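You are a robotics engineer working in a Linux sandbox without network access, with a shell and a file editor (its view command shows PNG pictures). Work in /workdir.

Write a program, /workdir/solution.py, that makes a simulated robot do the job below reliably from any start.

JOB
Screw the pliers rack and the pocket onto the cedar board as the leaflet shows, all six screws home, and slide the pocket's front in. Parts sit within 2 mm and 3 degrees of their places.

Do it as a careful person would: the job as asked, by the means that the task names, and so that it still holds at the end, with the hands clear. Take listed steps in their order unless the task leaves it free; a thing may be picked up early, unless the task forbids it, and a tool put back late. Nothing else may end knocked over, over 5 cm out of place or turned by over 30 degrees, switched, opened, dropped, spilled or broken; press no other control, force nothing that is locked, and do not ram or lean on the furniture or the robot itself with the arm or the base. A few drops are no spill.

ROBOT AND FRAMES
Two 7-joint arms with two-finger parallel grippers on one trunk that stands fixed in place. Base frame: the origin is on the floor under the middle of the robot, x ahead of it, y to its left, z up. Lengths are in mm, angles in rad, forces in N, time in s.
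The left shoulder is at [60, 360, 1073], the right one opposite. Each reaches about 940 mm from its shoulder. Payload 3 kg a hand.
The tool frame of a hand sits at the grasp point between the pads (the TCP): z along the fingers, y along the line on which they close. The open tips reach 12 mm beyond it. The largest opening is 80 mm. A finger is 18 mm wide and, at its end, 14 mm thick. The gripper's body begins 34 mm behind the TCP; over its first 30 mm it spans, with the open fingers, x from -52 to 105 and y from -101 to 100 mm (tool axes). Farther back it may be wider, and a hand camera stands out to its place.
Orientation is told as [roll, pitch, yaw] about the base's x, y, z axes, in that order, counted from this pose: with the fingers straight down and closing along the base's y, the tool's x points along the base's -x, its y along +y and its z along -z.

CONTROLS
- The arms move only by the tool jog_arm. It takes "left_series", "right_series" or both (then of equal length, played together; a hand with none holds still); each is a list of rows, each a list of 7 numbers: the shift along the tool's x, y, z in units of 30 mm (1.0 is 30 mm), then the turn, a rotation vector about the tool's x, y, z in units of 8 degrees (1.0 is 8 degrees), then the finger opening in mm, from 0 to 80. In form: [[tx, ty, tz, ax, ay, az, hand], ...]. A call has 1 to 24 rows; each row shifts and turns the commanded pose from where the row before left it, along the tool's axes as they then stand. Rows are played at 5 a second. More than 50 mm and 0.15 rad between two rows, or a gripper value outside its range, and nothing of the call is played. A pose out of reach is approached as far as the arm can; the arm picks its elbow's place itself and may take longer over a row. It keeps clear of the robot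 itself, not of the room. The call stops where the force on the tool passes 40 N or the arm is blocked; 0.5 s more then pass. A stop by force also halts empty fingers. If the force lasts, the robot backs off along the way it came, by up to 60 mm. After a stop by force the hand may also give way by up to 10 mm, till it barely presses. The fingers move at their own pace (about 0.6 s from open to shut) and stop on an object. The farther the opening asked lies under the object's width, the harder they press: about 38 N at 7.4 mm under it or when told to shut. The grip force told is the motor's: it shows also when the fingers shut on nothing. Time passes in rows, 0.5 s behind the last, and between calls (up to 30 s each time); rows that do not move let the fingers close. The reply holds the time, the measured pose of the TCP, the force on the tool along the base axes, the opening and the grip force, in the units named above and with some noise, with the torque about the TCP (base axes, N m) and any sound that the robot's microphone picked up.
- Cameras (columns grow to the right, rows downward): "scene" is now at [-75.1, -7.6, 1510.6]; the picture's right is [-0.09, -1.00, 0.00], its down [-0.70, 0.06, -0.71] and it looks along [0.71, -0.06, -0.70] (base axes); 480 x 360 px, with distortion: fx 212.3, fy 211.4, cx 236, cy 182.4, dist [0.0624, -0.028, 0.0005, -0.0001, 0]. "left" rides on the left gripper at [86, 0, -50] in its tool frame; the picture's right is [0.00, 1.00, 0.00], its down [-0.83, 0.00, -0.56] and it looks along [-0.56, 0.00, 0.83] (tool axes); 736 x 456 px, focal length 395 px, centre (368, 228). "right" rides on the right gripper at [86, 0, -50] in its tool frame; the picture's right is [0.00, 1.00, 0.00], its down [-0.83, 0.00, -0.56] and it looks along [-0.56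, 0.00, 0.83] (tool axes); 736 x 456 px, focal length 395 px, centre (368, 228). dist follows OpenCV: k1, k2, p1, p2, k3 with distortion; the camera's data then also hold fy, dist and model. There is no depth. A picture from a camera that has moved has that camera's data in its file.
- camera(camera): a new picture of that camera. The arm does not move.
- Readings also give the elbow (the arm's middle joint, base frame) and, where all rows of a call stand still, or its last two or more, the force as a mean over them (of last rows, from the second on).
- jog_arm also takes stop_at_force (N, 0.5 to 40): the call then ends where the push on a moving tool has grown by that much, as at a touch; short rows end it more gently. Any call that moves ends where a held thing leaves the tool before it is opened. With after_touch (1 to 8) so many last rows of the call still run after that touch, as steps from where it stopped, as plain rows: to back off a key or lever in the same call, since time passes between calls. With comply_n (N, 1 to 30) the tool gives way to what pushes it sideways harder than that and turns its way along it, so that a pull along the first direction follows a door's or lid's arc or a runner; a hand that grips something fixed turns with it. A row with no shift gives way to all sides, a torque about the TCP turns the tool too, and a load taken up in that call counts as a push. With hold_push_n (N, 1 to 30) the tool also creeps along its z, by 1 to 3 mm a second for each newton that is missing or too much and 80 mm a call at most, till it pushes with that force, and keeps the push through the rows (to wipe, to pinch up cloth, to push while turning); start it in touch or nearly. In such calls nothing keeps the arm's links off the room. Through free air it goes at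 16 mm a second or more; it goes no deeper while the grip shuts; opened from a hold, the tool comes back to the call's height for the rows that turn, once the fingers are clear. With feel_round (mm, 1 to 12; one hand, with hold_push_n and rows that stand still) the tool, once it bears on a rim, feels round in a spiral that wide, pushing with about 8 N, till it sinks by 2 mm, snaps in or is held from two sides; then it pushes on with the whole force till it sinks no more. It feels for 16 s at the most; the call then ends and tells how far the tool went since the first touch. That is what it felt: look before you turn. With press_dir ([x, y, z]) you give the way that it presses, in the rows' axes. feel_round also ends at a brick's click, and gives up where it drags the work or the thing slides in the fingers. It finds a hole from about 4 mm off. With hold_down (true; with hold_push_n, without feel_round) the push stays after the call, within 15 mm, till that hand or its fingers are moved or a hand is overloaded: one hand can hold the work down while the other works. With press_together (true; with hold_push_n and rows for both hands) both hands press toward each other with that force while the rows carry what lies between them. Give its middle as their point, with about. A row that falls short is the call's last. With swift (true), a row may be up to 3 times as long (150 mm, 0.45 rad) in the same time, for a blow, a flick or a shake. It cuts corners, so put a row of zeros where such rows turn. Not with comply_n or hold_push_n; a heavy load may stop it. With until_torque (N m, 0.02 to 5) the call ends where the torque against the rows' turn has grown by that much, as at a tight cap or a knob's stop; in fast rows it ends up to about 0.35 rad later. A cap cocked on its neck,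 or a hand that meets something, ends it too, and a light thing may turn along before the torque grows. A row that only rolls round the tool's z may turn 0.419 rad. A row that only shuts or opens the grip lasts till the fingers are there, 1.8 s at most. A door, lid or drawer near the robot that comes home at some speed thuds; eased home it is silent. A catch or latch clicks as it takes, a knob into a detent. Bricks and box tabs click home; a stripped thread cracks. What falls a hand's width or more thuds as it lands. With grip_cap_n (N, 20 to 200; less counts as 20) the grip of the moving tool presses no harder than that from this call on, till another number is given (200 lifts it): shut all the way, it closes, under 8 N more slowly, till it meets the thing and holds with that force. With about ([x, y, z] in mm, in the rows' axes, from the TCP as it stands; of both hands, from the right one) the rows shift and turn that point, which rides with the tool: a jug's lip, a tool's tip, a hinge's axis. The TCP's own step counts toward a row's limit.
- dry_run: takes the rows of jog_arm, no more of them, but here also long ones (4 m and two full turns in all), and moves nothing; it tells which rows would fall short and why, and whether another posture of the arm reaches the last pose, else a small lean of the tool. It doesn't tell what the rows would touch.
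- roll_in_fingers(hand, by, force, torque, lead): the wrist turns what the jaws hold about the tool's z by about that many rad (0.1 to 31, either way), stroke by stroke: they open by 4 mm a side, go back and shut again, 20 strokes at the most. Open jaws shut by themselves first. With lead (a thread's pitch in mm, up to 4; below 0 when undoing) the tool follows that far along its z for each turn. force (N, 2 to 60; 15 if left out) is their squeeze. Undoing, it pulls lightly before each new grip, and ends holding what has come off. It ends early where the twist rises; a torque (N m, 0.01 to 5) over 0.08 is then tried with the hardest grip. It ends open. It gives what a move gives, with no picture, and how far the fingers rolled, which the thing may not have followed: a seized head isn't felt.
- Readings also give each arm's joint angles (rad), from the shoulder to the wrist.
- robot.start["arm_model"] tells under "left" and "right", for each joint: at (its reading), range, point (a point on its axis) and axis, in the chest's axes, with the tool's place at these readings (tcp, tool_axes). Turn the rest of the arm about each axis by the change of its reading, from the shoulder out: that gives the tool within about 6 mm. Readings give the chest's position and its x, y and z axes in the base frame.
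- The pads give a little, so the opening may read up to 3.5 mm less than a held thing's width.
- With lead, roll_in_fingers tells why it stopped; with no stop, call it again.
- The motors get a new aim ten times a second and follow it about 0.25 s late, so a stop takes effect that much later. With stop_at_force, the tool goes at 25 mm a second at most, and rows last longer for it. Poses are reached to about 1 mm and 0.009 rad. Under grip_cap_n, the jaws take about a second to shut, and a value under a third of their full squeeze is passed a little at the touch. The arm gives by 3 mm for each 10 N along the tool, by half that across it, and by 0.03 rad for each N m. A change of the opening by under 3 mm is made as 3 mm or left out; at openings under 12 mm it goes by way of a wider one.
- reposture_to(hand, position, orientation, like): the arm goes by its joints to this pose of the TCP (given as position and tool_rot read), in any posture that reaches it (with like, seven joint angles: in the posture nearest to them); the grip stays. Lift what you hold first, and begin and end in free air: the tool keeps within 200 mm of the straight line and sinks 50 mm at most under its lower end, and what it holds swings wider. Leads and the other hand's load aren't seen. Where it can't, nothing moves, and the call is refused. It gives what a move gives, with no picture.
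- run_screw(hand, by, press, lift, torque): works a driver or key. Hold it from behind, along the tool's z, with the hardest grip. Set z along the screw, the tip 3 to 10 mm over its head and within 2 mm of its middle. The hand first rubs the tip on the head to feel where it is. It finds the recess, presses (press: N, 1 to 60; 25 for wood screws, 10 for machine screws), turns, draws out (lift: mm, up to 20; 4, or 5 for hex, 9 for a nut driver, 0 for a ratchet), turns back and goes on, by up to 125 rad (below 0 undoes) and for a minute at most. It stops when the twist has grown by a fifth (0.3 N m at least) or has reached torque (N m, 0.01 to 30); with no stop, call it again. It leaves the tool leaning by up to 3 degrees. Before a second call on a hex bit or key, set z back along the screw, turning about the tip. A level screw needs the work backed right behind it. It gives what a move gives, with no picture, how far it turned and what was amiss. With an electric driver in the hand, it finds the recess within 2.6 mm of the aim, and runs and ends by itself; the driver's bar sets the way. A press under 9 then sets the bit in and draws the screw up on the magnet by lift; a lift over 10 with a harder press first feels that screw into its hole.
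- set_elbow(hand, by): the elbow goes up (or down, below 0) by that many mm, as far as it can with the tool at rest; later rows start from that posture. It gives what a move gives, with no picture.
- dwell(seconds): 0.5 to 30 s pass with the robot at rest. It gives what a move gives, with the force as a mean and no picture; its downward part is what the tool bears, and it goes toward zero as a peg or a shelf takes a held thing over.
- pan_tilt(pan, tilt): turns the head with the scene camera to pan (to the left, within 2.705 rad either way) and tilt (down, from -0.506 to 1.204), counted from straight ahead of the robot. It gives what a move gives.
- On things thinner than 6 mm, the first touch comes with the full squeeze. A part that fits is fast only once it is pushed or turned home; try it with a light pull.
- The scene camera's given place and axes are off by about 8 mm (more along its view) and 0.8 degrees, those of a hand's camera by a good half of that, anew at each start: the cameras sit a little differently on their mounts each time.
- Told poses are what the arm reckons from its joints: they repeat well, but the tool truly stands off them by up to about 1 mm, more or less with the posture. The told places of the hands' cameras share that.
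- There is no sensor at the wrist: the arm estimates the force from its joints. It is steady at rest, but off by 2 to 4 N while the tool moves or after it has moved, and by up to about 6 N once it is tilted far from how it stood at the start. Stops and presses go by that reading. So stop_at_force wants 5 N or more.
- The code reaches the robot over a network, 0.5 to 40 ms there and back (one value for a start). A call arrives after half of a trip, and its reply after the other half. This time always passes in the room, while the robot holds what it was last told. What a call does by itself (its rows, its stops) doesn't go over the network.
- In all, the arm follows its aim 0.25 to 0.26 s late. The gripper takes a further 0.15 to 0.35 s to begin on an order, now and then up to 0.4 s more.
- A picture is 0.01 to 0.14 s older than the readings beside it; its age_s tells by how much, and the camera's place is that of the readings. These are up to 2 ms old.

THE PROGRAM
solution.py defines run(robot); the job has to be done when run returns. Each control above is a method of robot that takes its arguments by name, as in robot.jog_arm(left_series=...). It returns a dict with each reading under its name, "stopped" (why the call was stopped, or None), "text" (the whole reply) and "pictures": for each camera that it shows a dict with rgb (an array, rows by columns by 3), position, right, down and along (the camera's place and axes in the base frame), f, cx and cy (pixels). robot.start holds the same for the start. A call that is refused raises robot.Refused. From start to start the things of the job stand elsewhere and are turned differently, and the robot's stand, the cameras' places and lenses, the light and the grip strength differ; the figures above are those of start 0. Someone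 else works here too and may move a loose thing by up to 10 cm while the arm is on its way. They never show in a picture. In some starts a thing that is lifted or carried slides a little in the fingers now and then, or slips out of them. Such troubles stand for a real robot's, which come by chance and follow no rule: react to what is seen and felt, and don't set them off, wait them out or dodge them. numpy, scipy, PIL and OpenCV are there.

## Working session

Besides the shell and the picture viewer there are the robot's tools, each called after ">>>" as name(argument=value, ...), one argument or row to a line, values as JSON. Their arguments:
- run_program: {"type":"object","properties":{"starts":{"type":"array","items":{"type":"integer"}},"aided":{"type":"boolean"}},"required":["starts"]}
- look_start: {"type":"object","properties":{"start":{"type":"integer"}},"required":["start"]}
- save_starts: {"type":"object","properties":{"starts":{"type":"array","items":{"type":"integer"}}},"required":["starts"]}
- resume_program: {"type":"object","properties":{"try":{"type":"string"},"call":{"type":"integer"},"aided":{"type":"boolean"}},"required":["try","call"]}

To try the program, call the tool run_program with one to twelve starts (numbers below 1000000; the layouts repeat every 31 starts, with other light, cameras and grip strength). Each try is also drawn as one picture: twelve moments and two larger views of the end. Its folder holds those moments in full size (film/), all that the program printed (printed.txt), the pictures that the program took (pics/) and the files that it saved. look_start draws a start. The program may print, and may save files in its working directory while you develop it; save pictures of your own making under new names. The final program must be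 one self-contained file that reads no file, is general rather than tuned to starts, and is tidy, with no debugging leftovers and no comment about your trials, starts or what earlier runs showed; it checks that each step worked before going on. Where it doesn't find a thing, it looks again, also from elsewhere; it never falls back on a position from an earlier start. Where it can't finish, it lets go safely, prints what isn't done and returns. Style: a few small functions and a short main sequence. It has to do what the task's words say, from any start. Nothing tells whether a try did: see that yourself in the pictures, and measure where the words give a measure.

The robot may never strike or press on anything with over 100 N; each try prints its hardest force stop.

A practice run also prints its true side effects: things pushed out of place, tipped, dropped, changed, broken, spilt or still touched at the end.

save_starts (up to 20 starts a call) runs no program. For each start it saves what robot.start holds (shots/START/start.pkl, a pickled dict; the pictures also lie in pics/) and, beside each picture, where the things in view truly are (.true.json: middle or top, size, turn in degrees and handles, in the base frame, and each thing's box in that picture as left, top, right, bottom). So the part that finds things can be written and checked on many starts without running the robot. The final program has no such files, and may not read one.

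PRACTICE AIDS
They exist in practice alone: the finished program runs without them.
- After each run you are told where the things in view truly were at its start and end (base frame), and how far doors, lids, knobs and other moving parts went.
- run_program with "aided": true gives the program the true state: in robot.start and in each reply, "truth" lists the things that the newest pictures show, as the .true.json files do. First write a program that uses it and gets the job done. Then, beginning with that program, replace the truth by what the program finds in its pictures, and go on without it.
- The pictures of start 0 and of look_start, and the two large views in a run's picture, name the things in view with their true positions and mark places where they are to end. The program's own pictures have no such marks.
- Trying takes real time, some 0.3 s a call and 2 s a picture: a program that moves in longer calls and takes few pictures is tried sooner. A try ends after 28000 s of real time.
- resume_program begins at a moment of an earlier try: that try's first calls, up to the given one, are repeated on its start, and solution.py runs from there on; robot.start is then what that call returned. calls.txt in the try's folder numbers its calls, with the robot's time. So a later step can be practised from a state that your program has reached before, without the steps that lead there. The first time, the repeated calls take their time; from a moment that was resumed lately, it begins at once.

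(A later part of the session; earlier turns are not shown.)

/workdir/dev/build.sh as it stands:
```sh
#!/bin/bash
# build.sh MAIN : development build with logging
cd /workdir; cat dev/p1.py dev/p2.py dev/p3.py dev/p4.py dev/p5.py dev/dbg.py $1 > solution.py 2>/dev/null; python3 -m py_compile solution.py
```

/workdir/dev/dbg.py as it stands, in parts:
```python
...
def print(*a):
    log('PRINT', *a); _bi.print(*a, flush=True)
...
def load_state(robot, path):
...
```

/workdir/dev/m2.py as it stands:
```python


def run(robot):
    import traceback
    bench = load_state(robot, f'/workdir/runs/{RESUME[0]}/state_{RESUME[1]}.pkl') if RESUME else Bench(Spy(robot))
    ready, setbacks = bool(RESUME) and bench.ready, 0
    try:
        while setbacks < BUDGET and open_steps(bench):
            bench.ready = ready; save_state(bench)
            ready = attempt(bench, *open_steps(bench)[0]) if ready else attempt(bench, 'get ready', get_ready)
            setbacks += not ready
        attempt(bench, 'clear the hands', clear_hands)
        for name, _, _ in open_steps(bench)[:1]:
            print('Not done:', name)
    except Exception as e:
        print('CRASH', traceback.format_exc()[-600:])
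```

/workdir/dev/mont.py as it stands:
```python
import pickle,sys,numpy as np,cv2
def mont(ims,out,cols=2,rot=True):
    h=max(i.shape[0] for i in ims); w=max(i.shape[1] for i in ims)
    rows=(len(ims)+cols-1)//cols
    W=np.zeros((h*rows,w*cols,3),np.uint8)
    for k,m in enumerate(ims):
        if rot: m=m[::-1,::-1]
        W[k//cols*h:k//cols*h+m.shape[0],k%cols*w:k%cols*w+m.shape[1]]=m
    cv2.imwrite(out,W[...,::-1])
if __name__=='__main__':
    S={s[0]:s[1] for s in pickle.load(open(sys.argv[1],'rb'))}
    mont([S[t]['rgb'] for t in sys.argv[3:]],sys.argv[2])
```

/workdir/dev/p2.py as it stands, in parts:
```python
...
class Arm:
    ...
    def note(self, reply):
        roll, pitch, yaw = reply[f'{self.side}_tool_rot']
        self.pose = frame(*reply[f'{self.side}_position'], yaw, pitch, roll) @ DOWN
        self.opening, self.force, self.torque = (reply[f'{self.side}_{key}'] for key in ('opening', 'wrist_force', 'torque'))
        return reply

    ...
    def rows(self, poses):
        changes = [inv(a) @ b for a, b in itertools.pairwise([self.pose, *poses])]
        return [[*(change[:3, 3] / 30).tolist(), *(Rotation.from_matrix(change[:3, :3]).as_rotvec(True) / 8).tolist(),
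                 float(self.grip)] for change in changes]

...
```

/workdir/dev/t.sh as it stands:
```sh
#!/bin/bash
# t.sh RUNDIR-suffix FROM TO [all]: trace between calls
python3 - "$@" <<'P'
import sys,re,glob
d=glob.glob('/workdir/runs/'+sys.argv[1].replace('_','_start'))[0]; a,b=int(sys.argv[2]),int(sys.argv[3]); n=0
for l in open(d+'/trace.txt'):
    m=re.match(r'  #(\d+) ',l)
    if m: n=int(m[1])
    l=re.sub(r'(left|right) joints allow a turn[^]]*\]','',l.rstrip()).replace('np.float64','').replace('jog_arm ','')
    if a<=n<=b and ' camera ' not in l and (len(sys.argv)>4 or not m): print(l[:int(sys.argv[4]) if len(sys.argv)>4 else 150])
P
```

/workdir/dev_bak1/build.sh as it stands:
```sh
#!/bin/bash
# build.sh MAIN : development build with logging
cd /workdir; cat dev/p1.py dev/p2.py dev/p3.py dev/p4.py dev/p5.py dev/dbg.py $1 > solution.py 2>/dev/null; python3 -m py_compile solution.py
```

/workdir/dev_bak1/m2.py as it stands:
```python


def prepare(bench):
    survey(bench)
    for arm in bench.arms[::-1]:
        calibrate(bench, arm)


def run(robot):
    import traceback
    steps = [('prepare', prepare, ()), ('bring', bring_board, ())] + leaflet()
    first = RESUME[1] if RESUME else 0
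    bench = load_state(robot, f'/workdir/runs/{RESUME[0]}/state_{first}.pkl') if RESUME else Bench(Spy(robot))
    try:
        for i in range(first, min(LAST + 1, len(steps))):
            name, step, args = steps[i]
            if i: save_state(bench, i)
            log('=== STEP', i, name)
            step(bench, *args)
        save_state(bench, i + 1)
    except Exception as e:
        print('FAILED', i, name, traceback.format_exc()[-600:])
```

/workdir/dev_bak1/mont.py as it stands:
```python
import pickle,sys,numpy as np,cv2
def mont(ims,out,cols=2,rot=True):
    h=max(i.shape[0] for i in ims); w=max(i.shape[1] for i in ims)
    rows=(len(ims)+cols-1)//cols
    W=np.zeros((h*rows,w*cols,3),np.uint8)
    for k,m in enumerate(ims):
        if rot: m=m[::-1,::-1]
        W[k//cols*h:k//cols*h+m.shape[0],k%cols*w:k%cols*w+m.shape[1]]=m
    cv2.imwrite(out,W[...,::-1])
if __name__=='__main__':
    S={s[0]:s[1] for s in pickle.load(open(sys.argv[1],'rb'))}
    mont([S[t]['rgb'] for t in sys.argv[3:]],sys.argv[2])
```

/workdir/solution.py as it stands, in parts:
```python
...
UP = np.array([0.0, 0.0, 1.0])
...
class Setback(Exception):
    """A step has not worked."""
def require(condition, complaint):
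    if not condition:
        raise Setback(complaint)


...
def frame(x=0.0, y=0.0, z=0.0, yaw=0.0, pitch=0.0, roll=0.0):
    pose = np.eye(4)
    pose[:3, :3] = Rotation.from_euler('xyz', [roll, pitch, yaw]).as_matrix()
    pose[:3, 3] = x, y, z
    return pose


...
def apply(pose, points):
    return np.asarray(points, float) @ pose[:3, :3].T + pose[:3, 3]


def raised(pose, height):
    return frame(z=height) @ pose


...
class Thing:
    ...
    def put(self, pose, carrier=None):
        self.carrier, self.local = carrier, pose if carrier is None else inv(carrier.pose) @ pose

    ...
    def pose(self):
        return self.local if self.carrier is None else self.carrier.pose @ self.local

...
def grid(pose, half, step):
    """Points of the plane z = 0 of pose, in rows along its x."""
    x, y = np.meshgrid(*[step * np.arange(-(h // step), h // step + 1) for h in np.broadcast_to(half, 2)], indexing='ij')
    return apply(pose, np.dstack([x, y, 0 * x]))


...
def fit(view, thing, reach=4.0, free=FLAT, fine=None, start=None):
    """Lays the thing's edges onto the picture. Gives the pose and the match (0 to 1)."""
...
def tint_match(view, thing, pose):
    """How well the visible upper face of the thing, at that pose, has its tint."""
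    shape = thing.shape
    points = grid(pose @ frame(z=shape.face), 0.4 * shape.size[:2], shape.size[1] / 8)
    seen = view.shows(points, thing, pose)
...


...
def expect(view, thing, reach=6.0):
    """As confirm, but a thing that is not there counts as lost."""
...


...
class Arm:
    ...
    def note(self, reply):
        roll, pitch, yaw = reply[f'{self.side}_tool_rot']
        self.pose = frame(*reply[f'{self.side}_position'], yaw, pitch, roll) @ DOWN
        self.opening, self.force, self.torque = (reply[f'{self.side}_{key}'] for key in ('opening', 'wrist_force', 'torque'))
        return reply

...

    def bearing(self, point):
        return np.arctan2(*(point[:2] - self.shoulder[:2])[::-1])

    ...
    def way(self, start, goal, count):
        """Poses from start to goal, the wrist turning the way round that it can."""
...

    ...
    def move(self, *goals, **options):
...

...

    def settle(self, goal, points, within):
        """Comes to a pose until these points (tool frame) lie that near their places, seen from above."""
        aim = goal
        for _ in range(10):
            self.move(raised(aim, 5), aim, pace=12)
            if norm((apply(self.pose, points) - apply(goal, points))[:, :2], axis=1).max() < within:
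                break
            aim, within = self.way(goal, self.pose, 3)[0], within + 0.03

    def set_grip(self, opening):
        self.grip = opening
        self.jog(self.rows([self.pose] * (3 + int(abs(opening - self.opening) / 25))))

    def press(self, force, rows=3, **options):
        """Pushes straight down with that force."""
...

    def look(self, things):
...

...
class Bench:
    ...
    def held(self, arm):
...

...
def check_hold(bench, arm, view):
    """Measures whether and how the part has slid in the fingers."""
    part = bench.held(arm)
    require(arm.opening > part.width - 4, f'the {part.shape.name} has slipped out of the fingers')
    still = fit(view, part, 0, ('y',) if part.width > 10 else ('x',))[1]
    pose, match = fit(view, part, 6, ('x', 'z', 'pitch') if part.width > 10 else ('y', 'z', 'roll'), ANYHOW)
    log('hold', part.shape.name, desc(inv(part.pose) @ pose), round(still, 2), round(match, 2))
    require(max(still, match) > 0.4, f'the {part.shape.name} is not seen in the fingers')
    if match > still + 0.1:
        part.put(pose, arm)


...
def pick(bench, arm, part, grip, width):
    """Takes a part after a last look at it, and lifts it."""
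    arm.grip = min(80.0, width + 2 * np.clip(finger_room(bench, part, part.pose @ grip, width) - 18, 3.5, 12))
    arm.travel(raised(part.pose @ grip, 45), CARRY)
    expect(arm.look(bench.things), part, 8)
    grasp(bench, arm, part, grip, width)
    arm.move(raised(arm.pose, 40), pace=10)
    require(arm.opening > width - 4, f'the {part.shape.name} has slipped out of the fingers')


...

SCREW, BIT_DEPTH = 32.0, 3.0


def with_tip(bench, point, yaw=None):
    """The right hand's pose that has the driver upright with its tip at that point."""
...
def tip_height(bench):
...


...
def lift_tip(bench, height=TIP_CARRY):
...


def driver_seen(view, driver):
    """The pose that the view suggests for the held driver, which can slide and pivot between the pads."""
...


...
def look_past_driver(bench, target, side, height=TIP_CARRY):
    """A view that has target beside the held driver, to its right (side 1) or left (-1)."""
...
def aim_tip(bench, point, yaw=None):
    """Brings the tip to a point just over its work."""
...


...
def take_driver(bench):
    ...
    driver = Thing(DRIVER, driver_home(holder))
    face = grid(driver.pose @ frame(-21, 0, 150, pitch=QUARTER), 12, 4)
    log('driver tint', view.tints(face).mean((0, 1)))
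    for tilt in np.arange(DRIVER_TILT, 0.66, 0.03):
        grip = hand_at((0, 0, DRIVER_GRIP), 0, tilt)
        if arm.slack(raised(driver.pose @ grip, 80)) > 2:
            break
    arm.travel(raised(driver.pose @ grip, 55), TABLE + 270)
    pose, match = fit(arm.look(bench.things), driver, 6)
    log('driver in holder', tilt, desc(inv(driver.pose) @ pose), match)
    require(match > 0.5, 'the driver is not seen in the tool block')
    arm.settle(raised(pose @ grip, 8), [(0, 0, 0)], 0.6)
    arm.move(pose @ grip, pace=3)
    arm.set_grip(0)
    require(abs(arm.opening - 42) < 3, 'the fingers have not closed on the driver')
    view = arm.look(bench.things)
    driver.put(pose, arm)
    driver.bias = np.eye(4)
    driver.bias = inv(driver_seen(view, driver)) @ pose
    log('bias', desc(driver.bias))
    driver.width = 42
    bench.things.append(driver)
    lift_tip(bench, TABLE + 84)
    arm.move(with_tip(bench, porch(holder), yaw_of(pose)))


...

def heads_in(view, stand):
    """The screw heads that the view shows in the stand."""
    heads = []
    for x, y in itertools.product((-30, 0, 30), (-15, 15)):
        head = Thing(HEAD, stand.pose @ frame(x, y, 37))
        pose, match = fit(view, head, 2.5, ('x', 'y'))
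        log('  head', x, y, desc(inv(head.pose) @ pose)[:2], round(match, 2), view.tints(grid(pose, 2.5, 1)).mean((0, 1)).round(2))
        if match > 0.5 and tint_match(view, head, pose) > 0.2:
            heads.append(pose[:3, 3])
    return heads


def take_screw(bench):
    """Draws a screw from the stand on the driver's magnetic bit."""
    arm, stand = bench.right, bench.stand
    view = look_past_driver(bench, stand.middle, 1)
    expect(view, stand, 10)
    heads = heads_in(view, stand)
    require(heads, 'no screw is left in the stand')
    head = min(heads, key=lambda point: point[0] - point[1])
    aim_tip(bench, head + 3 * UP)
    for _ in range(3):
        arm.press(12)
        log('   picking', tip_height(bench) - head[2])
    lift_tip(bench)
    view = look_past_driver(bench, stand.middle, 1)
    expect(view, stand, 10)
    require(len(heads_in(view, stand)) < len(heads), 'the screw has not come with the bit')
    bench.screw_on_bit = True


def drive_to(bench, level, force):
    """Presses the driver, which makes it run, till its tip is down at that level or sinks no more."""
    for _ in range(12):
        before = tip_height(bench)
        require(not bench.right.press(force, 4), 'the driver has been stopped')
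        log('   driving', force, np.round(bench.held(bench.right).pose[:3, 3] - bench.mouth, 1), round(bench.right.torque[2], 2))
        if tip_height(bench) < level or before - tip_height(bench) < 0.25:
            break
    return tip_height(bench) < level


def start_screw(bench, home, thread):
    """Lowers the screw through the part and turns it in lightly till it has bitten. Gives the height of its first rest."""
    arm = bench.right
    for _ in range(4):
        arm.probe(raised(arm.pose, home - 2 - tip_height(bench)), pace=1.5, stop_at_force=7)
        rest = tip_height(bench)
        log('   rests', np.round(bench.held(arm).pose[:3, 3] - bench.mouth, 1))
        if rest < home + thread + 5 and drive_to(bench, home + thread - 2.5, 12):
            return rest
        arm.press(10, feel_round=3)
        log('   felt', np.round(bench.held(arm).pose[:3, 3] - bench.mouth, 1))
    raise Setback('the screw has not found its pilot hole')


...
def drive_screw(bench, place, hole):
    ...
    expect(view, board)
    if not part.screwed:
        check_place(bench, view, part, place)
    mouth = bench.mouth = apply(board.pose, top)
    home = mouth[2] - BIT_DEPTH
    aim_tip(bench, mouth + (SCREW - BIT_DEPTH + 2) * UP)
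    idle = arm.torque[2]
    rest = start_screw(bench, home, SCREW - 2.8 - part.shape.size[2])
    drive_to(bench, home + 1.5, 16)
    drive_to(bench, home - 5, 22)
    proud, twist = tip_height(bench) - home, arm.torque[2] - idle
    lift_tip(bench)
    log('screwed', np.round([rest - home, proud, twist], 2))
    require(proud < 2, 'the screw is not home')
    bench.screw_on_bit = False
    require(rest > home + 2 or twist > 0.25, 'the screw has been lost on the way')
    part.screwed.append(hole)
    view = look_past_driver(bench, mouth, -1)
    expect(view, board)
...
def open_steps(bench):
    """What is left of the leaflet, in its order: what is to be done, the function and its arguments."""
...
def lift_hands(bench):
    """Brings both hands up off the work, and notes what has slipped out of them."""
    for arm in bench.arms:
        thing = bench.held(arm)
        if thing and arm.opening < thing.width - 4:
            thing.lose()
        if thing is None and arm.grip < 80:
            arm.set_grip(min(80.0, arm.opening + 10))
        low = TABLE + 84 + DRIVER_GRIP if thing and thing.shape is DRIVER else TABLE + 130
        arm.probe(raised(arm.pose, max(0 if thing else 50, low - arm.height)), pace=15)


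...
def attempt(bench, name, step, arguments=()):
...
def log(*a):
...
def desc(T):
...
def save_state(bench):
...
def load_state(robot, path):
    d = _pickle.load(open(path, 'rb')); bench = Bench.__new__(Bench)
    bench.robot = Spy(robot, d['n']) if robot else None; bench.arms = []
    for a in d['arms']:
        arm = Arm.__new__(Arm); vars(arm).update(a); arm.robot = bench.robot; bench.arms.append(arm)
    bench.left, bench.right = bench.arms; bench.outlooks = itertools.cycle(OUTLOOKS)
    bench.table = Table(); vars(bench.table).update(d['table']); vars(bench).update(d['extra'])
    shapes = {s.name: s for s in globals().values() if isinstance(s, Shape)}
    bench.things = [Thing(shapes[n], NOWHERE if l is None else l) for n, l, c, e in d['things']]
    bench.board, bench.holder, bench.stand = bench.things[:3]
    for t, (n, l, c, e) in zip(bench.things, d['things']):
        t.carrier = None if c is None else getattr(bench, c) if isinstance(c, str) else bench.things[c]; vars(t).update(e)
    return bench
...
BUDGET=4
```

```bash
cd /workdir; python3 - <<'P'
import re,glob
for d in sorted(glob.glob('runs/02[1235]_*')):
    print(d); o=''
    for l in open(d+'/trace.txt'):
        m=re.match(r'   (driving \d+|rests|felt) \[(.*?)\] ?(\S*)',l)
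        if m:
            v=m[2].split(); k=m[1].replace('driving ','')
            if k!=globals().get('last'): o+=f' <{k}:{v[0]},{v[1]}>'
            last=k; o+=f' {v[2]}'+(f'/{m[3][1:] if m[3][0]=="0" else m[3]}' if m[3] else '')
        if l.startswith('screwed'): print('  ',o,l.strip()); o=''
P
grep -n "hold_push_n': 22" runs/025_start13/trace.txt | tail -12 | cut -c1-200
```

```text
runs/021_start26
    <felt:0.9,0.7> 12. screwed 3.1016479717069387 [-1.9, 0.4] 0.0 [ 0.17 -0.25  0.73]
    screwed 2.5716957323902534 [1.8, -1.9] 0.25 [ 0.18 -0.23  0.72]
    screwed -7.812948433199836 [-1.5, 1.6] 0.75 [ 0.18 -0.25  0.72]
runs/022_start26
runs/023_start26
    <rests:-0.3,-0.3> 7.2 <12:0.2,-0.1> 6.3/-0.07 5.5/-0.05 4.5/-0.07 4./-0.12 3.6/-0.1 <16:0.1,-0.2> 2.3/.1 1.3/.12 0.4/.05 -0.3/.02 -0.9/.16 -1.4/.12 -1.8/.1 <22:0.1,0.1> -2.5/.2 -2.6/.27 screwed [10.24  0.44  0.29]
    <rests:-0.6,-0.> 7.8 <12:-0.2,-0.1> 6.9/-0.12 6.1/-0.09 5.2/-0.07 4.8/-0.05 4.3/-0.05 3.7/-0.02 <16:-0.6,-0.7> 3./-0.01 1.6/.25 0.6/.23 0.2/.23 -0.5/.07 -1.2/-0.14 -1.5/.1 <22:0.2,-0.6> -1.6/.29 screwed [10.76  1.37  0.42]
runs/025_start0
    <rests:-0.3,-0.4> 5.5 <12:0.2,-0.4> 4.8/.31 4./.32 2.9/.34 <16:0.5,-0.6> 1.7/.38 0.4/.47 -0.9/.48 -1.6/.4 <22:1.1,-0.1> -3.4/.53 -3.7/.63 -3.7/.56 screwed [ 8.52 -0.68  0.55]
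    <rests:-1.1,-0.8> 5.1 <12:-0.6,-0.7> 4.6/.17 3.8/.2 3./.21 <16:-0.7,-0.9> 1.6/.28 0.5/.3 -0.6/.31 -1.4/.28 -1.9/.32 <22:0.5,-0.7> -3.4/.34 -3.9/.56 -3.9/.5 screwed [ 8.09 -0.91  0.36]
    <rests:-1.5,-1.7> 11.8 <12:-1.4,-1.4> 10.8/.18 9.2/.32 <16:-1.1,-0.6> 7.6/.54 5.6/.58 4.3/.53 2.8/.42 2.1/.46 1.5/.46 1.1/.54 0.8/.54 0.7/.55 <22:0.1,-0.2> -0.4/.61 -2.3/.62 -3.2/.65 -3.5/.76 -3.5/.6 screwed [14.76 -0.54  0.22]
runs/025_start13
    <rests:0.7,-0.9> 6.7 <12:0.2,-0.3> 6.6/.08 <felt:0.8,0.8> 4. <rests:1.,0.6> 4.5 <12:0.4,0.7> 3.6/.25 <16:0.3,0.8> 2.9/.28 2./.3 1.1/.33 0.6/.34 0.1/.27 -0.4/.3 -0.7/.29 -1.1/.3 -1.3/.26 <22:-0.2,0.4> -2.6/.27 -2.7/.41 screwed [7.48 0.28 0.43]
    <rests:-1.3,-1.5> 7.3 <12:-0.7,0.3> 7./.17 6.3/.16 5.5/.17 5./.23 4.1/.24 3.6/.17 <16:-0.7,0.7> 2.7/.21 1.1/.19 0.1/.26 -0.8/.28 -1.3/.28 -1.6/.28 <22:0.4,0.8> -1.9/.49 -1.9/.49 screwed [10.26  1.06  0.28]
    <rests:-0.5,0.8> 12. <12:-0.2,0.8> 11.7/.14 11.3/.16 10.9/.16 10.5/.13 10.2/.12 10./.12 <felt:-0.2,0.8> 9. <rests:-0.7,0.7> 9.7 <12:-0.5,0.8> 8.6/.26 <16:-0.6,0.9> 8./.2 6.8/.25 6.1/.23 5.6/.26 5.3/.25 5./.27 4.9/.26 <22:-0.5,0.6> 3.7/.35 1.9/.36 0.8/.37 -0.2/.44 -0.5/.43 -0.8/.44 -1.2/.52 -1.4/.5 screwed [12.66  1.55  0.45]
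    <rests:-0.6,-0.4> 12.6 <12:-1.,0.3> 12.1/.22 11.1/.27 10.5/.26 10.1/.25 9.6/.26 <16:-0.5,0.3> 8.6/.3 7.9/.31 6.8/.32 6.4/.31 6.4/.32 <22:-0.3,0.6> 4.9/.36 3.2/.39 2.5/.41 1.3/.44 0.7/.44 0.3/.45 -0.4/.49 -0.9/.53 -1.3/.52 -1.4/.5 screwed [15.6   1.6   0.47]
runs/025_start22
runs/025_start5
    <rests:-0.3,-0.2> 7. <12:0.1,0.4> 6.5/-0.07 5.5/-0.06 4.8/-0.06 4.4/-0.01 3.9/-0.02 3.6/-0.01 <16:0.5,0.2> 2.7/.03 1.5/.05 0.6/.06 -0.2/.15 -0.7/.09 -1.1/.11 -1.4/.11 -1.6/.11 <22:1.5,0.5> -2.6/.33 -2.6/.41 screwed [9.95 0.35 0.47]
    <rests:0.1,-0.1> 7.4 <12:0.7,-0.> 6.9/.01 5.7/.03 5.1/.02 4.5/.04 3.8/.07 3.6/.06 <16:1.1,-0.1> 2.6/.08 1.6/.22 0.8/.23 -0.1/.17 -0.8/.2 -1.2/.27 -1.3/.23 <22:1.7,0.2> -2./.45 -2./.3 screwed [10.42  1.01  0.4 ]
    <rests:-0.4,-0.2> 13.1 <12:0.2,0.> 12.8/-0.15 12.3/-0.15 11.4/-0.11 10.9/-0.12 10.6/-0.09 10.3/-0.09 9.9/-0.09 9.7/-0.07 <felt:0.4,0.3> 9.4 <rests:0.8,0.> 9.7 <12:0.9,0.6> 9.1/-0.05 <16:0.8,0.4> 7.9/-0.08 6.8/-0.03 5.9/.12 5.1/.08 4.6/.09 4.3/.18 4.2/.17 <22:0.3,0.2> 3.2/.1 1.4/.13 0.5/.12 -0.5/.13 -0.9/.22 -1.7/.22 -1.9/.23 screwed [12.74  1.14  0.33]
    <rests:-0.,-0.9> 13.4 <12:0.4,-0.5> 12.5/.0 12./.05 11.3/.08 10.7/.08 10.4/.1 10.2/.11 <felt:0.3,-0.3> 9.6 <rests:-0.1,-0.7> 10.3 <12:0.4,-0.6> 9.1/.04 <16:0.2,-0.3> 8.4/.04 7./.06 6.1/.07 5.5/-0.05 5.1/.02 4.7/-0.09 4.6/-0.08 <22:0.6,-0.1> 3.2/.25 1.9/.16 0.9/.16 -0.3/.25 -1.1/.28 -1.9/.33 -1.9/.35 screwed [13.26  1.06  0.45]
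    <rests:-0.2,0.3> 7.5 <12:-0.3,-0.4> 7.1/-0.05 6.1/-0.05 5.2/-0.03 4.7/.01 4.6/-0.01 <felt:0.3,-0.5> 3.7 <rests:0.,-0.2> 4.3 <12:0.1,-0.5> 3.3/.11 <16:0.1,-0.4> 2.2/.11 1.2/.12 0.5/.17 0./.17 -1./.05 -1.3/.06 -1.5/.07 <22:0.6,-0.2> -2./.16 -2./.16 screwed [7.35 1.04 0.22]
603:  #372 jog_arm {'right': 4, 'hold_push_n': 22, 'press_dir': [0.35, -0.01, 0.94]} t=554.4 | [641.0, 148.3, 986.0] [0.014, -0.356, 0.723] F[-3.6, -0.2, 18.6] T[0.29, 0.16, 0.52] o41.9 g31.6 right jo
605:  #373 jog_arm {'right': 4, 'hold_push_n': 22, 'press_dir': [0.35, -0.01, 0.94]} t=555.7 | [640.8, 149.1, 985.8] [0.011, -0.354, 0.724] F[-4.1, 0.2, 18.8] T[0.12, 0.12, 0.5] o41.9 g31.2 right join
688:  #416 jog_arm {'right': 4, 'hold_push_n': 22, 'press_dir': [0.34, 0.0, 0.94]} t=611.6 | [642.2, 9.8, 991.7] [-0.003, -0.342, 0.569] F[-3.6, -1.5, 17.5] T[-0.37, 0.2, 0.36] o41.9 g31.8 right joint
690:  #417 jog_arm {'right': 4, 'hold_push_n': 22, 'press_dir': [0.34, 0.0, 0.94]} t=612.9 | [642.3, 9.5, 990.0] [-0.002, -0.344, 0.569] F[-3.2, -1.0, 17.1] T[-0.29, 0.11, 0.39] o41.9 g31.8 right join
692:  #418 jog_arm {'right': 4, 'hold_push_n': 22, 'press_dir': [0.34, 0.0, 0.94]} t=614.2 | [642.3, 9.6, 989.3] [-0.001, -0.344, 0.571] F[-3.4, -1.0, 17.7] T[-0.28, 0.13, 0.41] o41.9 g31.7 right join
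694:  #419 jog_arm {'right': 4, 'hold_push_n': 22, 'press_dir': [0.34, 0.0, 0.94]} t=615.5 | [642.5, 9.6, 988.1] [-0.001, -0.344, 0.571] F[-3.2, -1.1, 17.6] T[-0.29, 0.11, 0.44] o41.9 g31.5 right join
696:  #420 jog_arm {'right': 4, 'hold_push_n': 22, 'press_dir': [0.34, 0.0, 0.94]} t=616.9 | [642.5, 9.6, 987.5] [-0.001, -0.344, 0.571] F[-3.3, -1.1, 18.4] T[-0.3, 0.13, 0.44] o41.9 g32.3 right joint
698:  #421 jog_arm {'right': 4, 'hold_push_n': 22, 'press_dir': [0.34, 0.0, 0.94]} t=618.2 | [642.5, 9.6, 987.1] [-0.002, -0.346, 0.573] F[-2.7, -1.0, 18.7] T[-0.29, 0.06, 0.45] o41.9 g31.5 right join
700:  #422 jog_arm {'right': 4, 'hold_push_n': 22, 'press_dir': [0.34, 0.0, 0.94]} t=619.5 | [642.3, 9.6, 986.4] [-0.004, -0.346, 0.573] F[-3.1, -2.0, 19.5] T[-0.22, 0.14, 0.49] o41.9 g31.5 right join
702:  #423 jog_arm {'right': 4, 'hold_push_n': 22, 'press_dir': [0.34, 0.0, 0.94]} t=620.8 | [642.5, 9.6, 985.9] [-0.002, -0.346, 0.573] F[-2.8, -1.8, 17.8] T[-0.19, 0.1, 0.53] o41.9 g31.8 right joint
704:  #424 jog_arm {'right': 4, 'hold_push_n': 22, 'press_dir': [0.34, 0.0, 0.94]} t=622.1 | [642.6, 9.9, 985.5] [-0.004, -0.346, 0.573] F[-2.5, -3.3, 18.4] T[0.0, 0.14, 0.52] o41.9 g31.8 right joints
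706:  #425 jog_arm {'right': 4, 'hold_push_n': 22, 'press_dir': [0.34, 0.0, 0.94]} t=623.4 | [642.4, 9.8, 985.4] [-0.004, -0.347, 0.573] F[-2.4, -3.3, 18.9] T[-0.02, 0.0, 0.5] o41.9 g31.5 right joints
```

```bash
cd /workdir; ls runs/025_start13/pics/*.png | tail -22 | xargs -n1 basename | tr '\n' ' '; grep -n "^44[5-9]\|^45[0-3]" runs/025_start13/calls.txt | cut -c1-150; python3 - <<'P'
import sys,glob; sys.path.insert(0,'dev')
from mont import mont
import cv2
fs=sorted(glob.glob('runs/025_start13/pics/*.png'))
fs=[f for f in fs if '_left' in f][-7:-3]
print(fs)
mont([cv2.imread(f)[...,::-1] for f in fs],'pics/m.png')
P
```

```text
437_right.png 439_right.png 476_right.png 479_left.png 481_left.png 483_left.png 485_left.png 487_left.png 492_left.png 495_left.png 501_left.png 502_right.png 505_left.png 509_left.png 510_right.png 512_left.png 513_right.png 515_left.png 516_right.png 518_left.png 519_right.png 525_right.png 445:445 652.2 s jog_arm
446:446 656.1 s jog_arm
447:447 656.1 s camera
448:448 657.8 s jog_arm
449:449 659.7 s jog_arm
450:450 660.6 s jog_arm
451:451 663.0 s jog_arm
452:452 663.1 s camera
453:453 663.1 s camera
['runs/025_start13/pics/495_left.png', 'runs/025_start13/pics/501_left.png', 'runs/025_start13/pics/505_left.png', 'runs/025_start13/pics/509_left.png']
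```

View /workdir/pics/m.png

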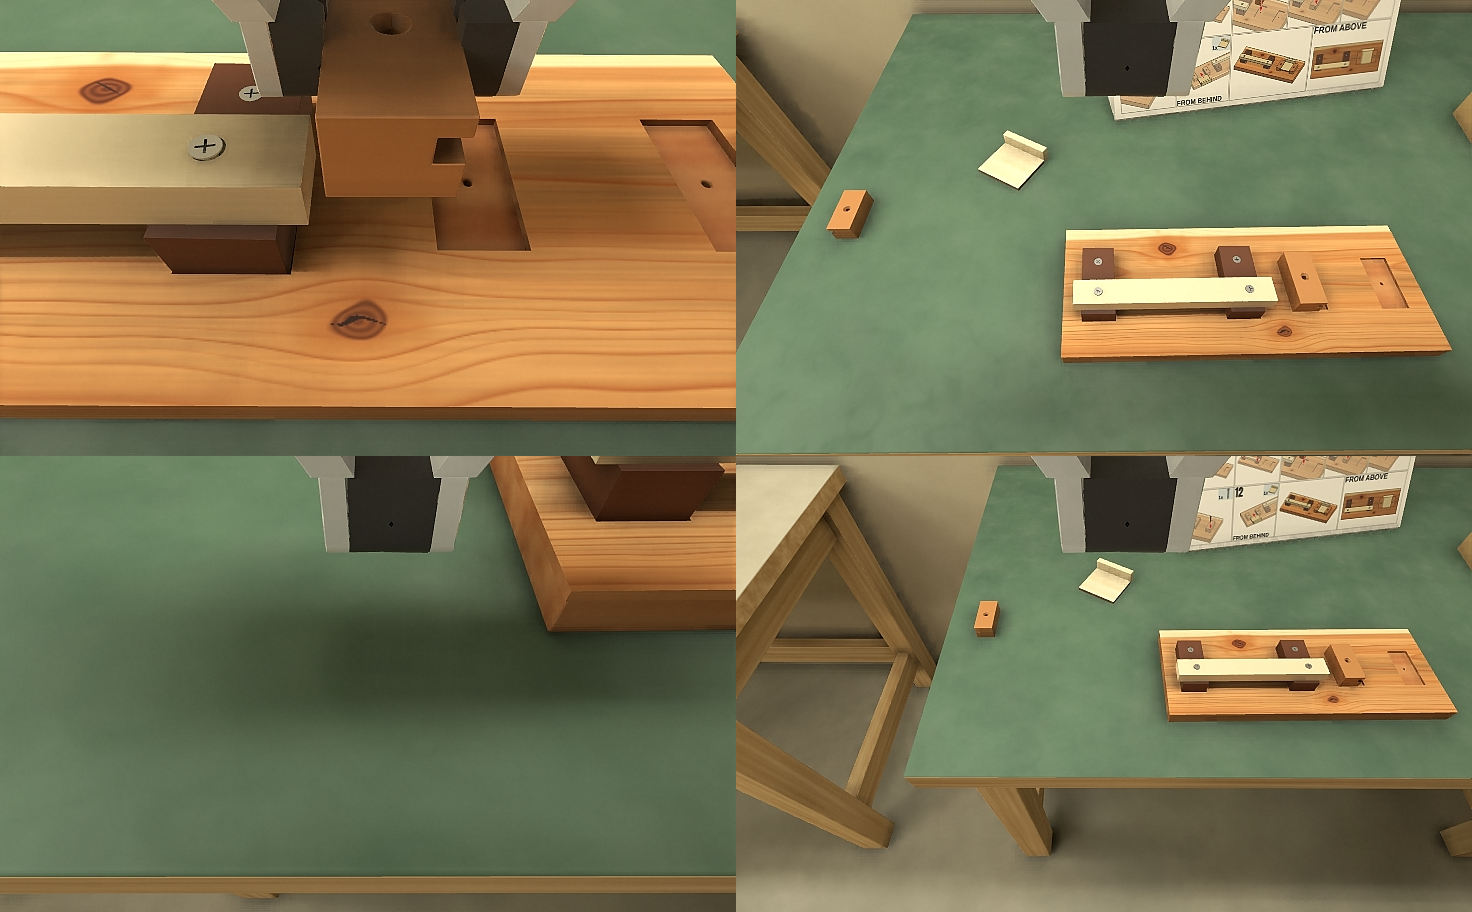

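```bash
cd /workdir; cp -r dev dev_bak2; python3 - <<'P'
import re
def sub(f,a,b):
    s=open(f).read(); assert s.count(a)==1,(f,a,s.count(a)); open(f,'w').write(s.replace(a,b))
def func(f,name,new,indent=''):
    s=open(f).read(); m=re.search(rf'^{indent}def {name}\(.*?(?=\n\n{"" if indent else chr(10)}\S|\n\n{indent}(def|@)|\Z)',s,re.S|re.M); assert m,name
    open(f,'w').write(s[:m.start()]+new.strip('\n')+s[m.end():])
open('dev/ed.py','w').write('''import re
def sub(f,a,b):
    f=f'/workdir/dev/{f}.py'; s=open(f).read(); assert s.count(a)==1,(f,a,s.count(a)); open(f,'w').write(s.replace(a,b))
def func(f,name,new):
    import ast
    f=f'/workdir/dev/{f}.py'; s=open(f).read(); n=[x for x in ast.walk(ast.parse(s)) if isinstance(x,ast.FunctionDef) and x.name==name]; assert len(n)==1,name
    L=s.split('\\n'); L[n[0].lineno-1:n[0].end_lineno]=new.strip('\\n').split('\\n'); open(f,'w').write('\\n'.join(L))
''')
P
cd dev; python3 - <<'P'
from ed import *
func('p2','settle','''
    def settle(self, goal, points, within):
        """Comes to a pose until these points (tool frame) lie that near their places, seen from above."""
        aim = goal
        for _ in range(8):
            self.move(raised(aim, 4), aim, pace=12 if aim is goal else 4)
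            misses = apply(goal, points) - apply(self.pose, points)
            log('   settle', misses.mean(0).round(2), np.ptp(misses[:, :2], axis=0).max().round(2))
            if norm(misses[:, :2], axis=1).max() < within:
                break
            askew = np.ptp(misses[:, :2], axis=0).max() > 1.5 * within
            aim = self.way(goal, self.pose, 3)[0] if askew else frame(*0.7 * misses.mean(0)) @ self.pose
            within += 0.03
''')
sub('p2','''        self.opening, self.force, self.torque = (reply[f'{self.side}_{key}'] for key in ('opening', 'wrist_force', 'torque'))
''','''        self.opening, self.squeeze, self.torque = (reply[f'{self.side}_{key}'] for key in ('opening', 'finger_force', 'torque'))
''')
sub('p2','''    def bearing(self, point):''','''    def holds(self, thing):
        return self.squeeze > 10 and abs(self.opening - thing.width + 0.5) < 3.5

    def bearing(self, point):''')
sub('p4',"require(arm.opening > part.width - 4, f'the {part.shape.name} has slipped out of the fingers')\n    still","require(arm.holds(part), f'the {part.shape.name} has slipped out of the fingers')\n    still")
sub('p4',"require(arm.opening > width - 4, f","require(arm.holds(part), f")
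sub('p5',"if thing and arm.opening < thing.width - 4:","if thing and not arm.holds(thing):")
sub('p5','''    pose, match = fit(arm.look(bench.things), driver, 6)
''','''    pose, match = fit(arm.look(bench.things), driver, 6, ('x', 'y'))
''')
sub('p5','''    driver.put(pose, arm)
    driver.bias = np.eye(4)
    driver.bias = inv(driver_seen(view, driver)) @ pose
''','''    driver.put(fit(view, driver, 5, ('y', 'roll'), start=pose)[0], arm)
    log('closed', desc(inv(pose) @ driver.pose))
    driver.bias = np.eye(4)
    driver.bias = inv(driver_seen(view, driver)) @ driver.pose
''')
sub('p5','''def heads_in(view, stand):
    """The screw heads that the view shows in the stand."""
    heads = []
''','''def screw_heads(bench):
    """Looks at the stand; gives the heads of the screws in it."""
    stand, heads = bench.stand, []
    view = look_past_driver(bench, stand.middle, 1)
    expect(view, stand, 10)
''')
sub('p5','''        log('  head', x, y, desc(inv(head.pose) @ pose)[:2], round(match, 2), view.tints(grid(pose, 2.5, 1)).mean((0, 1)).round(2))
''','''        if match > 0.42: log('  head', x, y, desc(inv(head.pose) @ pose)[:2], round(match, 2), round(tint_match(view, head, pose), 2))
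''')
func('p5','take_screw','''
def set_bit(bench, head):
    """Lowers the bit gently onto a head and lifts it again; tells whether it has sat in the recess."""
    arm = bench.right
    aim_tip(bench, head + 3 * UP)
    log('   aimed', np.round(bench.held(arm).pose[:3, 3] - head, 1))
    arm.move(raised(arm.pose, head[2] - 2.4 - tip_height(bench)), pace=1)
    log('   tapped', np.round(bench.held(arm).pose[:3, 3] - head, 1))
    if tip_height(bench) < head[2] - 1.1:
        arm.press(9, 5)
        log('   picking', np.round(bench.held(arm).pose[:3, 3] - head, 1))
    depth = head[2] - tip_height(bench)
    lift_tip(bench)
    return 1.5 < depth < 5


def take_screw(bench):
    """Draws a screw from the stand on the magnetic bit. A miss corrects where the tip is taken to be."""
    driver, heads = bench.held(bench.right), screw_heads(bench)
    for correction in np.diff(TIP_GUESSES, axis=0):
        require(heads, 'no screw is left in the stand')
        count = len(heads)
        seated = set_bit(bench, min(heads, key=lambda point: point[0] - point[1]))
        heads = screw_heads(bench)
        if len(heads) < count:
            bench.screw_on_bit = True
            return
        if not seated:
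            driver.bias = driver.bias @ frame(*correction)
            driver.put(driver.pose @ frame(*correction), bench.right)
    raise Setback('no screw comes with the bit')
''')
sub('p5',"SCREW, BIT_DEPTH = 32.0, 3.0\n","SCREW, BIT_DEPTH = 32.0, 3.0\nTIP_GUESSES = 1.7 * np.array([(0, 0), (1, 0), (-1, 0), (0, 1), (0, -1), (2, 0), (-2, 0), (1.2, 1.2), (1.2, -1.2), (-1.2, 1.2),\n                              (-1.2, -1.2), (0, 0)])\n")
func('p5','drive_to','''
def drive_to(bench, level, force):
    """Presses the driver, which makes it run, till its tip is down at that level or sinks no more."""
    for _ in range(12):
        before = tip_height(bench)
        require(not bench.right.press(force, 6), 'the driver has been stopped')
        log('   driving', force, np.round(bench.held(bench.right).pose[:3, 3] - bench.mouth, 1), round(bench.right.torque[2], 2))
        if tip_height(bench) < level or before - tip_height(bench) < 0.25:
            break
    return tip_height(bench) < level
''')
sub('p5','''drive_to(bench, home + thread - 2.5, 12)''','''drive_to(bench, home + thread - 2.2, 13)''')
sub('p5','''    drive_to(bench, home + 1.5, 16)
    drive_to(bench, home - 5, 22)
''','''    drive_to(bench, home + 4, 19)
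    drive_to(bench, home - 5, 28)
''')
P
cat > go.sh <<'E'
#!/bin/bash
# go.sh BUDGET [RUN(025_0) CALL [STEPS]]
cd /workdir; dev/build.sh dev/m2.py
if [ -n "$2" ]; then R=$(basename runs/${2/_/_start}); echo "RESUME=('$R',$3)" >> solution.py; ls runs/$R/state_$3.pkl; else echo "RESUME=None" >> solution.py; fi
echo "BUDGET=$1; STEPS=${4:-999}" >> solution.py
python3 -m pyflakes solution.py 2>/dev/null
E
python3 - <<'P'
from ed import *
sub('m2','''        while setbacks < BUDGET and open_steps(bench):
''','''        for _ in range(STEPS):
            if setbacks >= BUDGET or not open_steps(bench): break
''')
sub('m2','''        attempt(bench, 'clear the hands', clear_hands)
''','''        bench.ready = ready; save_state(bench)
        if STEPS == 999: attempt(bench, 'clear the hands', clear_hands)
''')
sub('dbg',"vars(arm).update(a);","arm.squeeze=35; vars(arm).update(a);")
P
cd ..; dev/go.sh 2 025_5 455 1
```

```text
runs/025_start5/state_455.pkl
```

>>> resume_program(
  try="025_start5",
  call=455,
)

```text
start 5: the program ran to its end; ended at 869 s after 99 calls; force stops 0; side effects: hb tools power is still touched; picture: runs/026_start5/film.png
truly, at the start (base frame, mm): cedar board middle [765.0, -72.0, 749.0], turned -92.0 degrees; walnut spacer middle [611.0, 148.0, 750.0], turned 164.0 degrees; walnut spacer middle [685.0, 261.0, 750.0], turned 166.0 degrees; pliers bar middle [641.0, -93.0, 747.0], turned -83.0 degrees; grooved cherry block middle [888.0, 138.0, 750.0], turned 160.0 degrees; grooved cherry block middle [736.0, 188.0, 750.0], turned 39.0 degrees; pocket front middle [791.0, 333.0, 750.0], turned -45.0 degrees; wood screw middle [588.0, -250.0, 761.0], turned -84.0 degrees; wood screw middle [591.0, -280.0, 761.0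], turned -84.0 degrees; wood screw middle [594.0, -310.0, 761.0], turned -84.0 degrees; wood screw middle [618.0, -247.0, 761.0], turned -84.0 degrees; wood screw middle [621.0, -277.0, 761.0], turned -84.0 degrees; wood screw middle [624.0, -307.0, 761.0], turned -84.0 degrees; electric cross screwdriver middle [752.0, -381.0, 899.0], turned -72.0 degrees; screw stand middle [606.0, -279.0, 754.0], turned -84.0 degrees; way bar (green end pushed in: it drives in; red: o middle [747.0, -383.0, 848.0], slid to 5.0 (shut -5.0, open 5.0)
truly, at the end (base frame, mm): cedar board middle [677.0, -3.0, 749.0], turned -94.0 degrees; walnut spacer middle [678.0, 3.0, 766.0], turned 176.0 degrees; walnut spacer middle [687.0, 142.0, 766.0], turned 176.0 degrees; pliers bar middle [662.0, 74.0, 783.0], turned -94.0 degrees; grooved cherry block middle [673.0, -68.0, 766.0], turned 175.0 degrees; grooved cherry block middle [668.0, -148.0, 766.0], turned -5.0 degrees; pocket front middle [791.0, 333.0, 750.0], turned -45.0 degrees; wood screw middle [673.0, -69.0, 760.0], turned 69.0 degrees; wood screw middle [697.0, 1.0, 760.0], turned 66.0 degrees; wood screw middle [658.0, 4.0, 774.0], turned 39.0 degrees; wood screw middle [667.0, -148.0, 760.0], turned 174.0 degrees; electric cross screwdriver middle [617.0, -310.0, 996.0], turned -71.0 degrees; way bar (green end pushed in: it drives in; red: o middle [612.0, -312.0, 945.0], slid to 5.0 (shut -5.0, open 5.0); electric cross screwdriver shaft middle [617.0, -310.0, 892.0], turned to -17403.0 degrees (shut 0.0, open 360.0); cross screwdriver middle [778.0, -461.0, 841.0], turned -72.0 degrees; screw stand middle [599.0, -276.0, 754.0], turned -86.0 degrees
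truly, parts that move: way bar (green end pushed in: it drives in; red: o slides from -5 (shut) to 5 (open) mm: 5 at the start, 5 to 5 on the way, 5 at the end; electric cross screwdriver shaft turns from 0 (shut) to 360 (open) degrees: 0 at the start, -17403 to 0 on the way, -17403 at the end
Not done: put the driver back
```

```bash
cd /workdir; dev/t.sh 026_5 0 999 | grep -v "^confirm" | cut -c1-120
```

```text
STATE 455
=== STEP drive a screw of the right block
driver [0.4, -0.2, -0.1, -0.0, -0.11, -0.05] tip in tool [66.05, 0.37, 185.02]
  head 30 15 [-1.4, -1.9] 0.94 0.78
   settle [-0.28 -0.65  0.16] 0.0
   settle [-0.58 -0.65 -0.14] 0.0
   settle [ 0.3   0.74 -0.14] 0.0
   settle [-0.3  -0.06 -0.04] 0.0
   aimed [0.3 0.1 3. ]
   tapped [ 0.6  0.7 -0.1]
driver [-0.3, -0.1, 0.1, -0.0, 0.1, -0.03] tip in tool [66.33, 0.28, 184.82]
  head 30 15 [-1.8, -1.7] 1.0 0.83
   settle [-0.88 -0.3   0.36] 0.0
   settle [-0.38 -0.2   0.26] 0.0
   aimed [0.4 0.2 2.7]
   tapped [ 0.1  0.4 -0.2]
driver [-0.0, -0.0, -0.1, -0.0, 0.0, -0.01] tip in tool [64.75, 0.26, 185.44]
  head 30 15 [-1.6, -1.7] 0.75 0.79
   settle [ 0.32  0.55 -0.49] 0.0
   settle [ 0.82 -0.65  0.41] 0.0
   settle [-0.58  0.45  0.31] 0.0
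   settle [ 0.32 -0.45 -0.19] 0.0
   settle [-0.07  0.43  0.31] 0.0
   aimed [ 0.1 -0.4  2.7]
   tapped [ 0.1 -1.1 -0.4]
driver [-0.0, -0.1, 0.0, -0.0, 0.01, -0.03] tip in tool [67.96, 0.18, 184.26]
  head 30 15 [-2.1, -1.3] 1.0 0.95
   settle [ 0.16 -0.32 -0.61] 0.0
   aimed [-0.2  0.3  3.6]
   tapped [ 0.6  0.2 -0.4]
driver [0.0, -0.0, -0.0, -0.0, -0.0, -0.0] tip in tool [66.36, 1.87, 184.85]
  head 30 15 [-1.9, -1.7] 1.0 0.97
   settle [ 1.14 -0.29  0.49] 0.0
   settle [ 0.64  0.01 -0.11] 0.0
   settle [0.14 0.01 0.09] 0.0
   aimed [-0.1 -0.   2.9]
   tapped [-0.1  0.1 -0.1]
driver [0.1, 0.0, -0.0, 0.0, -0.02, 0.01] tip in tool [66.31, -1.5, 184.91]
  head 30 15 [-2.1, -1.8] 1.0 0.94
   settle [-0.62 -0.06  0.12] 0.0
   settle [-0.32 -0.16  0.02] 0.0
   aimed [0.3 0.2 3. ]
   tapped [ 0.2 -0.1 -1.8]
   picking [ 0.2 -0.1 -8.9]
driver [-0.0, 0.0, 0.0, 0.0, 0.0, 0.0] tip in tool [63.11, 0.2, 186.03]
  head 30 15 [-1.9, 0.1] 0.88 0.83
   settle [ 0.02 -0.02 -0.58] 0.0
   aimed [-0.   0.   3.6]
   tapped [ 0.4 -0.   0.2]
driver [0.2, 0.0, -0.1, 0.0, -0.07, 0.0] tip in tool [69.32, 0.21, 183.93]
  head 30 15 [-2.0, -1.7] 1.0 0.97
   settle [ 0.15 -0.03  0.43] 0.0
   aimed [-0.2  0.   2.6]
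   tapped [-0.2  0.  -0.3]
driver [0.0, -0.0, -0.0, -0.0, -0.01, -0.0] tip in tool [64.17, 2.23, 185.77]
  head 30 15 [-1.8, -1.6] 1.0 0.97
   settle [-0.56 -0.04  0.44] 0.0
   settle [-0.06 -0.24 -0.16] 0.0
   aimed [0.1 0.2 3.2]
   tapped [ 0.1  0.1 -2.5]
   picking [ 0.3  0.2 -8.7]
driver [-0.3, 0.1, 0.1, 0.0, 0.1, 0.03] tip in tool [64.46, -1.76, 185.52]
  head 30 15 [-1.8, 0.8] 0.88 0.83
   settle [-1.15 -1.36  0.39] 0.0
   settle [ 0.15 -0.16 -0.71] 0.0
   aimed [-0.1  0.2  3.7]
   tapped [-0.1 -0.  -2.1]
   picking [ 0.2  0.3 -2.2]
driver [-0.1, 0.1, -0.1, 0.0, 0.02, 0.02] tip in tool [68.39, 2.38, 184.18]
  head 30 15 [4.8, 3.0] 0.5 0.0
driver [-0.0, -0.1, 0.1, -0.0, 0.01, -0.04] tip in tool [68.4, 2.27, 184.11]
place [-0.3, 0.4, 0.0, 0.35, 0.0, 0.0]
   settle [-0.86  0.87  0.32] 0.0
   settle [ 1.38  0.29 -0.89] 0.0
   settle [ 0.08 -0.01  0.71] 0.0
   rests [-0.9  0.2 29.6]
   felt [-4.5  0.9  7.7]
   rests [-4.2  0.7  7.4]
   driving 13 [-4.4  0.9  6.3] 0.05
   driving 13 [-4.6  0.7  4.8] 0.01
   driving 13 [-4.5  0.8  4.3] 0.05
   driving 13 [-4.3  0.8  3.8] 0.04
   driving 19 [-3.9  1.   1.9] 0.23
   driving 19 [-4.1  0.5  0.5] 0.13
   driving 28 [-1.8  1.3 -1.7] 0.39
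   driving 28 [-1.2  1.5 -1.7] 0.51
screwed [10.38  1.3   0.65]
driver [-2.5, 0.2, -0.1, -0.0, 0.75, 0.05] tip in tool [70.82, 2.43, 183.34]
local [146.3, 0.1, 16.0, -91.03, 0.0, 0.0]
STATE 554
PRINT Not done: put the driver back
```

```bash
cd /workdir; ls runs/025_start0/*.pkl | xargs -n1 basename | tr '\n' ' '; grep "STEP\|STATE" runs/025_start0/trace.txt | tr '\n' ' ' | cut -c1-700; grep "  head" runs/025_start5/trace.txt | awk '$6>0.6' | cut -c1-40 | head -24 | tr '\n' ';'
cat > dev/x1.py <<'P'

def run(robot):
    bench = load_state(robot, '/workdir/runs/025_start0/state_311.pkl'); arm = bench.right; d = bench.held(arm)
    for off, g in [((0,0),0.6), ((-1.5,0),0.6), ((1.5,0),0.6), ((0,1.5),0.6), ((0,-1.5),0.6), ((0,0),0), ((0,0),1.0), ((2.5,0),0.6), ((-2.5,0),0.6)]:
        heads = screw_heads(bench)
        if not heads: break
        head = heads[-1]; Y = frame(*head, arm.bearing(head))
        aim_tip(bench, apply(Y, (*off, 3)))
        o = f'EXP {off} {g} '
        arm.move(raised(arm.pose, head[2] + 0.3 - tip_height(bench)), pace=1); F0 = None
        for k in range(6):
            r = arm.robot.jog_arm(right_series=arm.rows([Y @ frame(-g * 1.2 * (k > 0), 0, -1.2 * (k > 0)) @ inv(Y) @ arm.pose] * 3)); arm.note(r)
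            F = np.array(r['right_wrist_force']); F0 = F if F0 is None else F0
            o += f' {apply(inv(Y), d.pose[:3,3]).round(1)}{(F-F0)[2]:.0f}'
            if tip_height(bench) < head[2] - 3.6: break
        log(o)
        arm.move(raised(arm.pose, head[2] + 2 - tip_height(bench)), pace=2)
        arm.move(frame(0, 9, 3) @ arm.pose, pace=4)
        lift_tip(bench)
P
dev/build.sh dev/x1.py
```

```text
state_0.pkl state_109.pkl state_159.pkl state_177.pkl state_211.pkl state_263.pkl state_311.pkl state_330.pkl state_336.pkl state_351.pkl state_357.pkl state_369.pkl state_375.pkl state_87.pkl STATE 0 === STEP get ready STATE 87 === STEP place the left spacer STATE 109 === STEP drive a screw of the left spacer STATE 159 === STEP place the right spacer STATE 177 === STEP drive a screw of the right spacer STATE 211 === STEP place the bar STATE 263 === STEP drive a screw of the bar STATE 311 === STEP drive a screw of the bar STATE 330 === STEP get ready STATE 336 === STEP drive a screw of the bar STATE 351 === STEP get ready STATE 357 === STEP drive a screw of the bar STATE 369 === STEP get ready STATE 375 === STEP drive a screw of the bar === STEP clear the hands 
  head -30 -15 [0.1, 0.6] 0.94 [ 0.25 -0;  head -30 15 [-0.2, -0.1] 0.81 [ 0.28 -;  head 0 -15 [-0.2, 0.6] 0.88 [ 0.26 -0.;  head 0 15 [-1.0, -0.9] 0.75 [ 0.29 -0.;  head 30 -15 [-0.3, 0.7] 1.0 [ 0.28 -0.;  head 30 15 [-1.1, -0.2] 0.88 [ 0.28 -0;  head -30 15 [-1.6, -0.8] 0.81 [ 0.28 -;  head 0 -15 [-0.5, -0.4] 1.0 [ 0.26 -0.;  head 0 15 [-1.3, 0.7] 0.62 [ 0.26 -0.0;  head 30 -15 [-1.6, 0.6] 1.0 [ 0.27 -0.;  head 30 15 [-1.8, -0.9] 0.69 [ 0.28 -0;  head -30 15 [-0.9, 0.8] 0.75 [ 0.27 -0;  head 0 -15 [-0.4, -0.1] 1.0 [ 0.26 -0.;  head 0 15 [-1.2, 0.9] 0.62 [ 0.27 -0.0;  head 30 -15 [-1.6, 0.6] 0.94 [ 0.27 -0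;  head 30 15 [-1.6, -0.7] 0.69 [ 0.28 -0;  head 0 -15 [-0.6, -0.6] 0.94 [ 0.26 -0;  head 0 15 [-1.0, -1.4] 0.62 [ 0.29 -0.;  head 30 -15 [-1.5, 0.6] 1.0 [ 0.27 -0.;  head 30 15 [-1.9, -1.1] 0.69 [ 0.29 -0;  head 0 -15 [-0.3, -0.1] 1.0 [ 0.26 -0.;  head 0 15 [-1.2, 0.7] 0.94 [ 0.27 -0.0;  head 30 -15 [-1.5, 0.7] 1.0 [ 0.27 -0.;  head 30 15 [-2.0, -0.5] 0.69 [ 0.28 -0;
```

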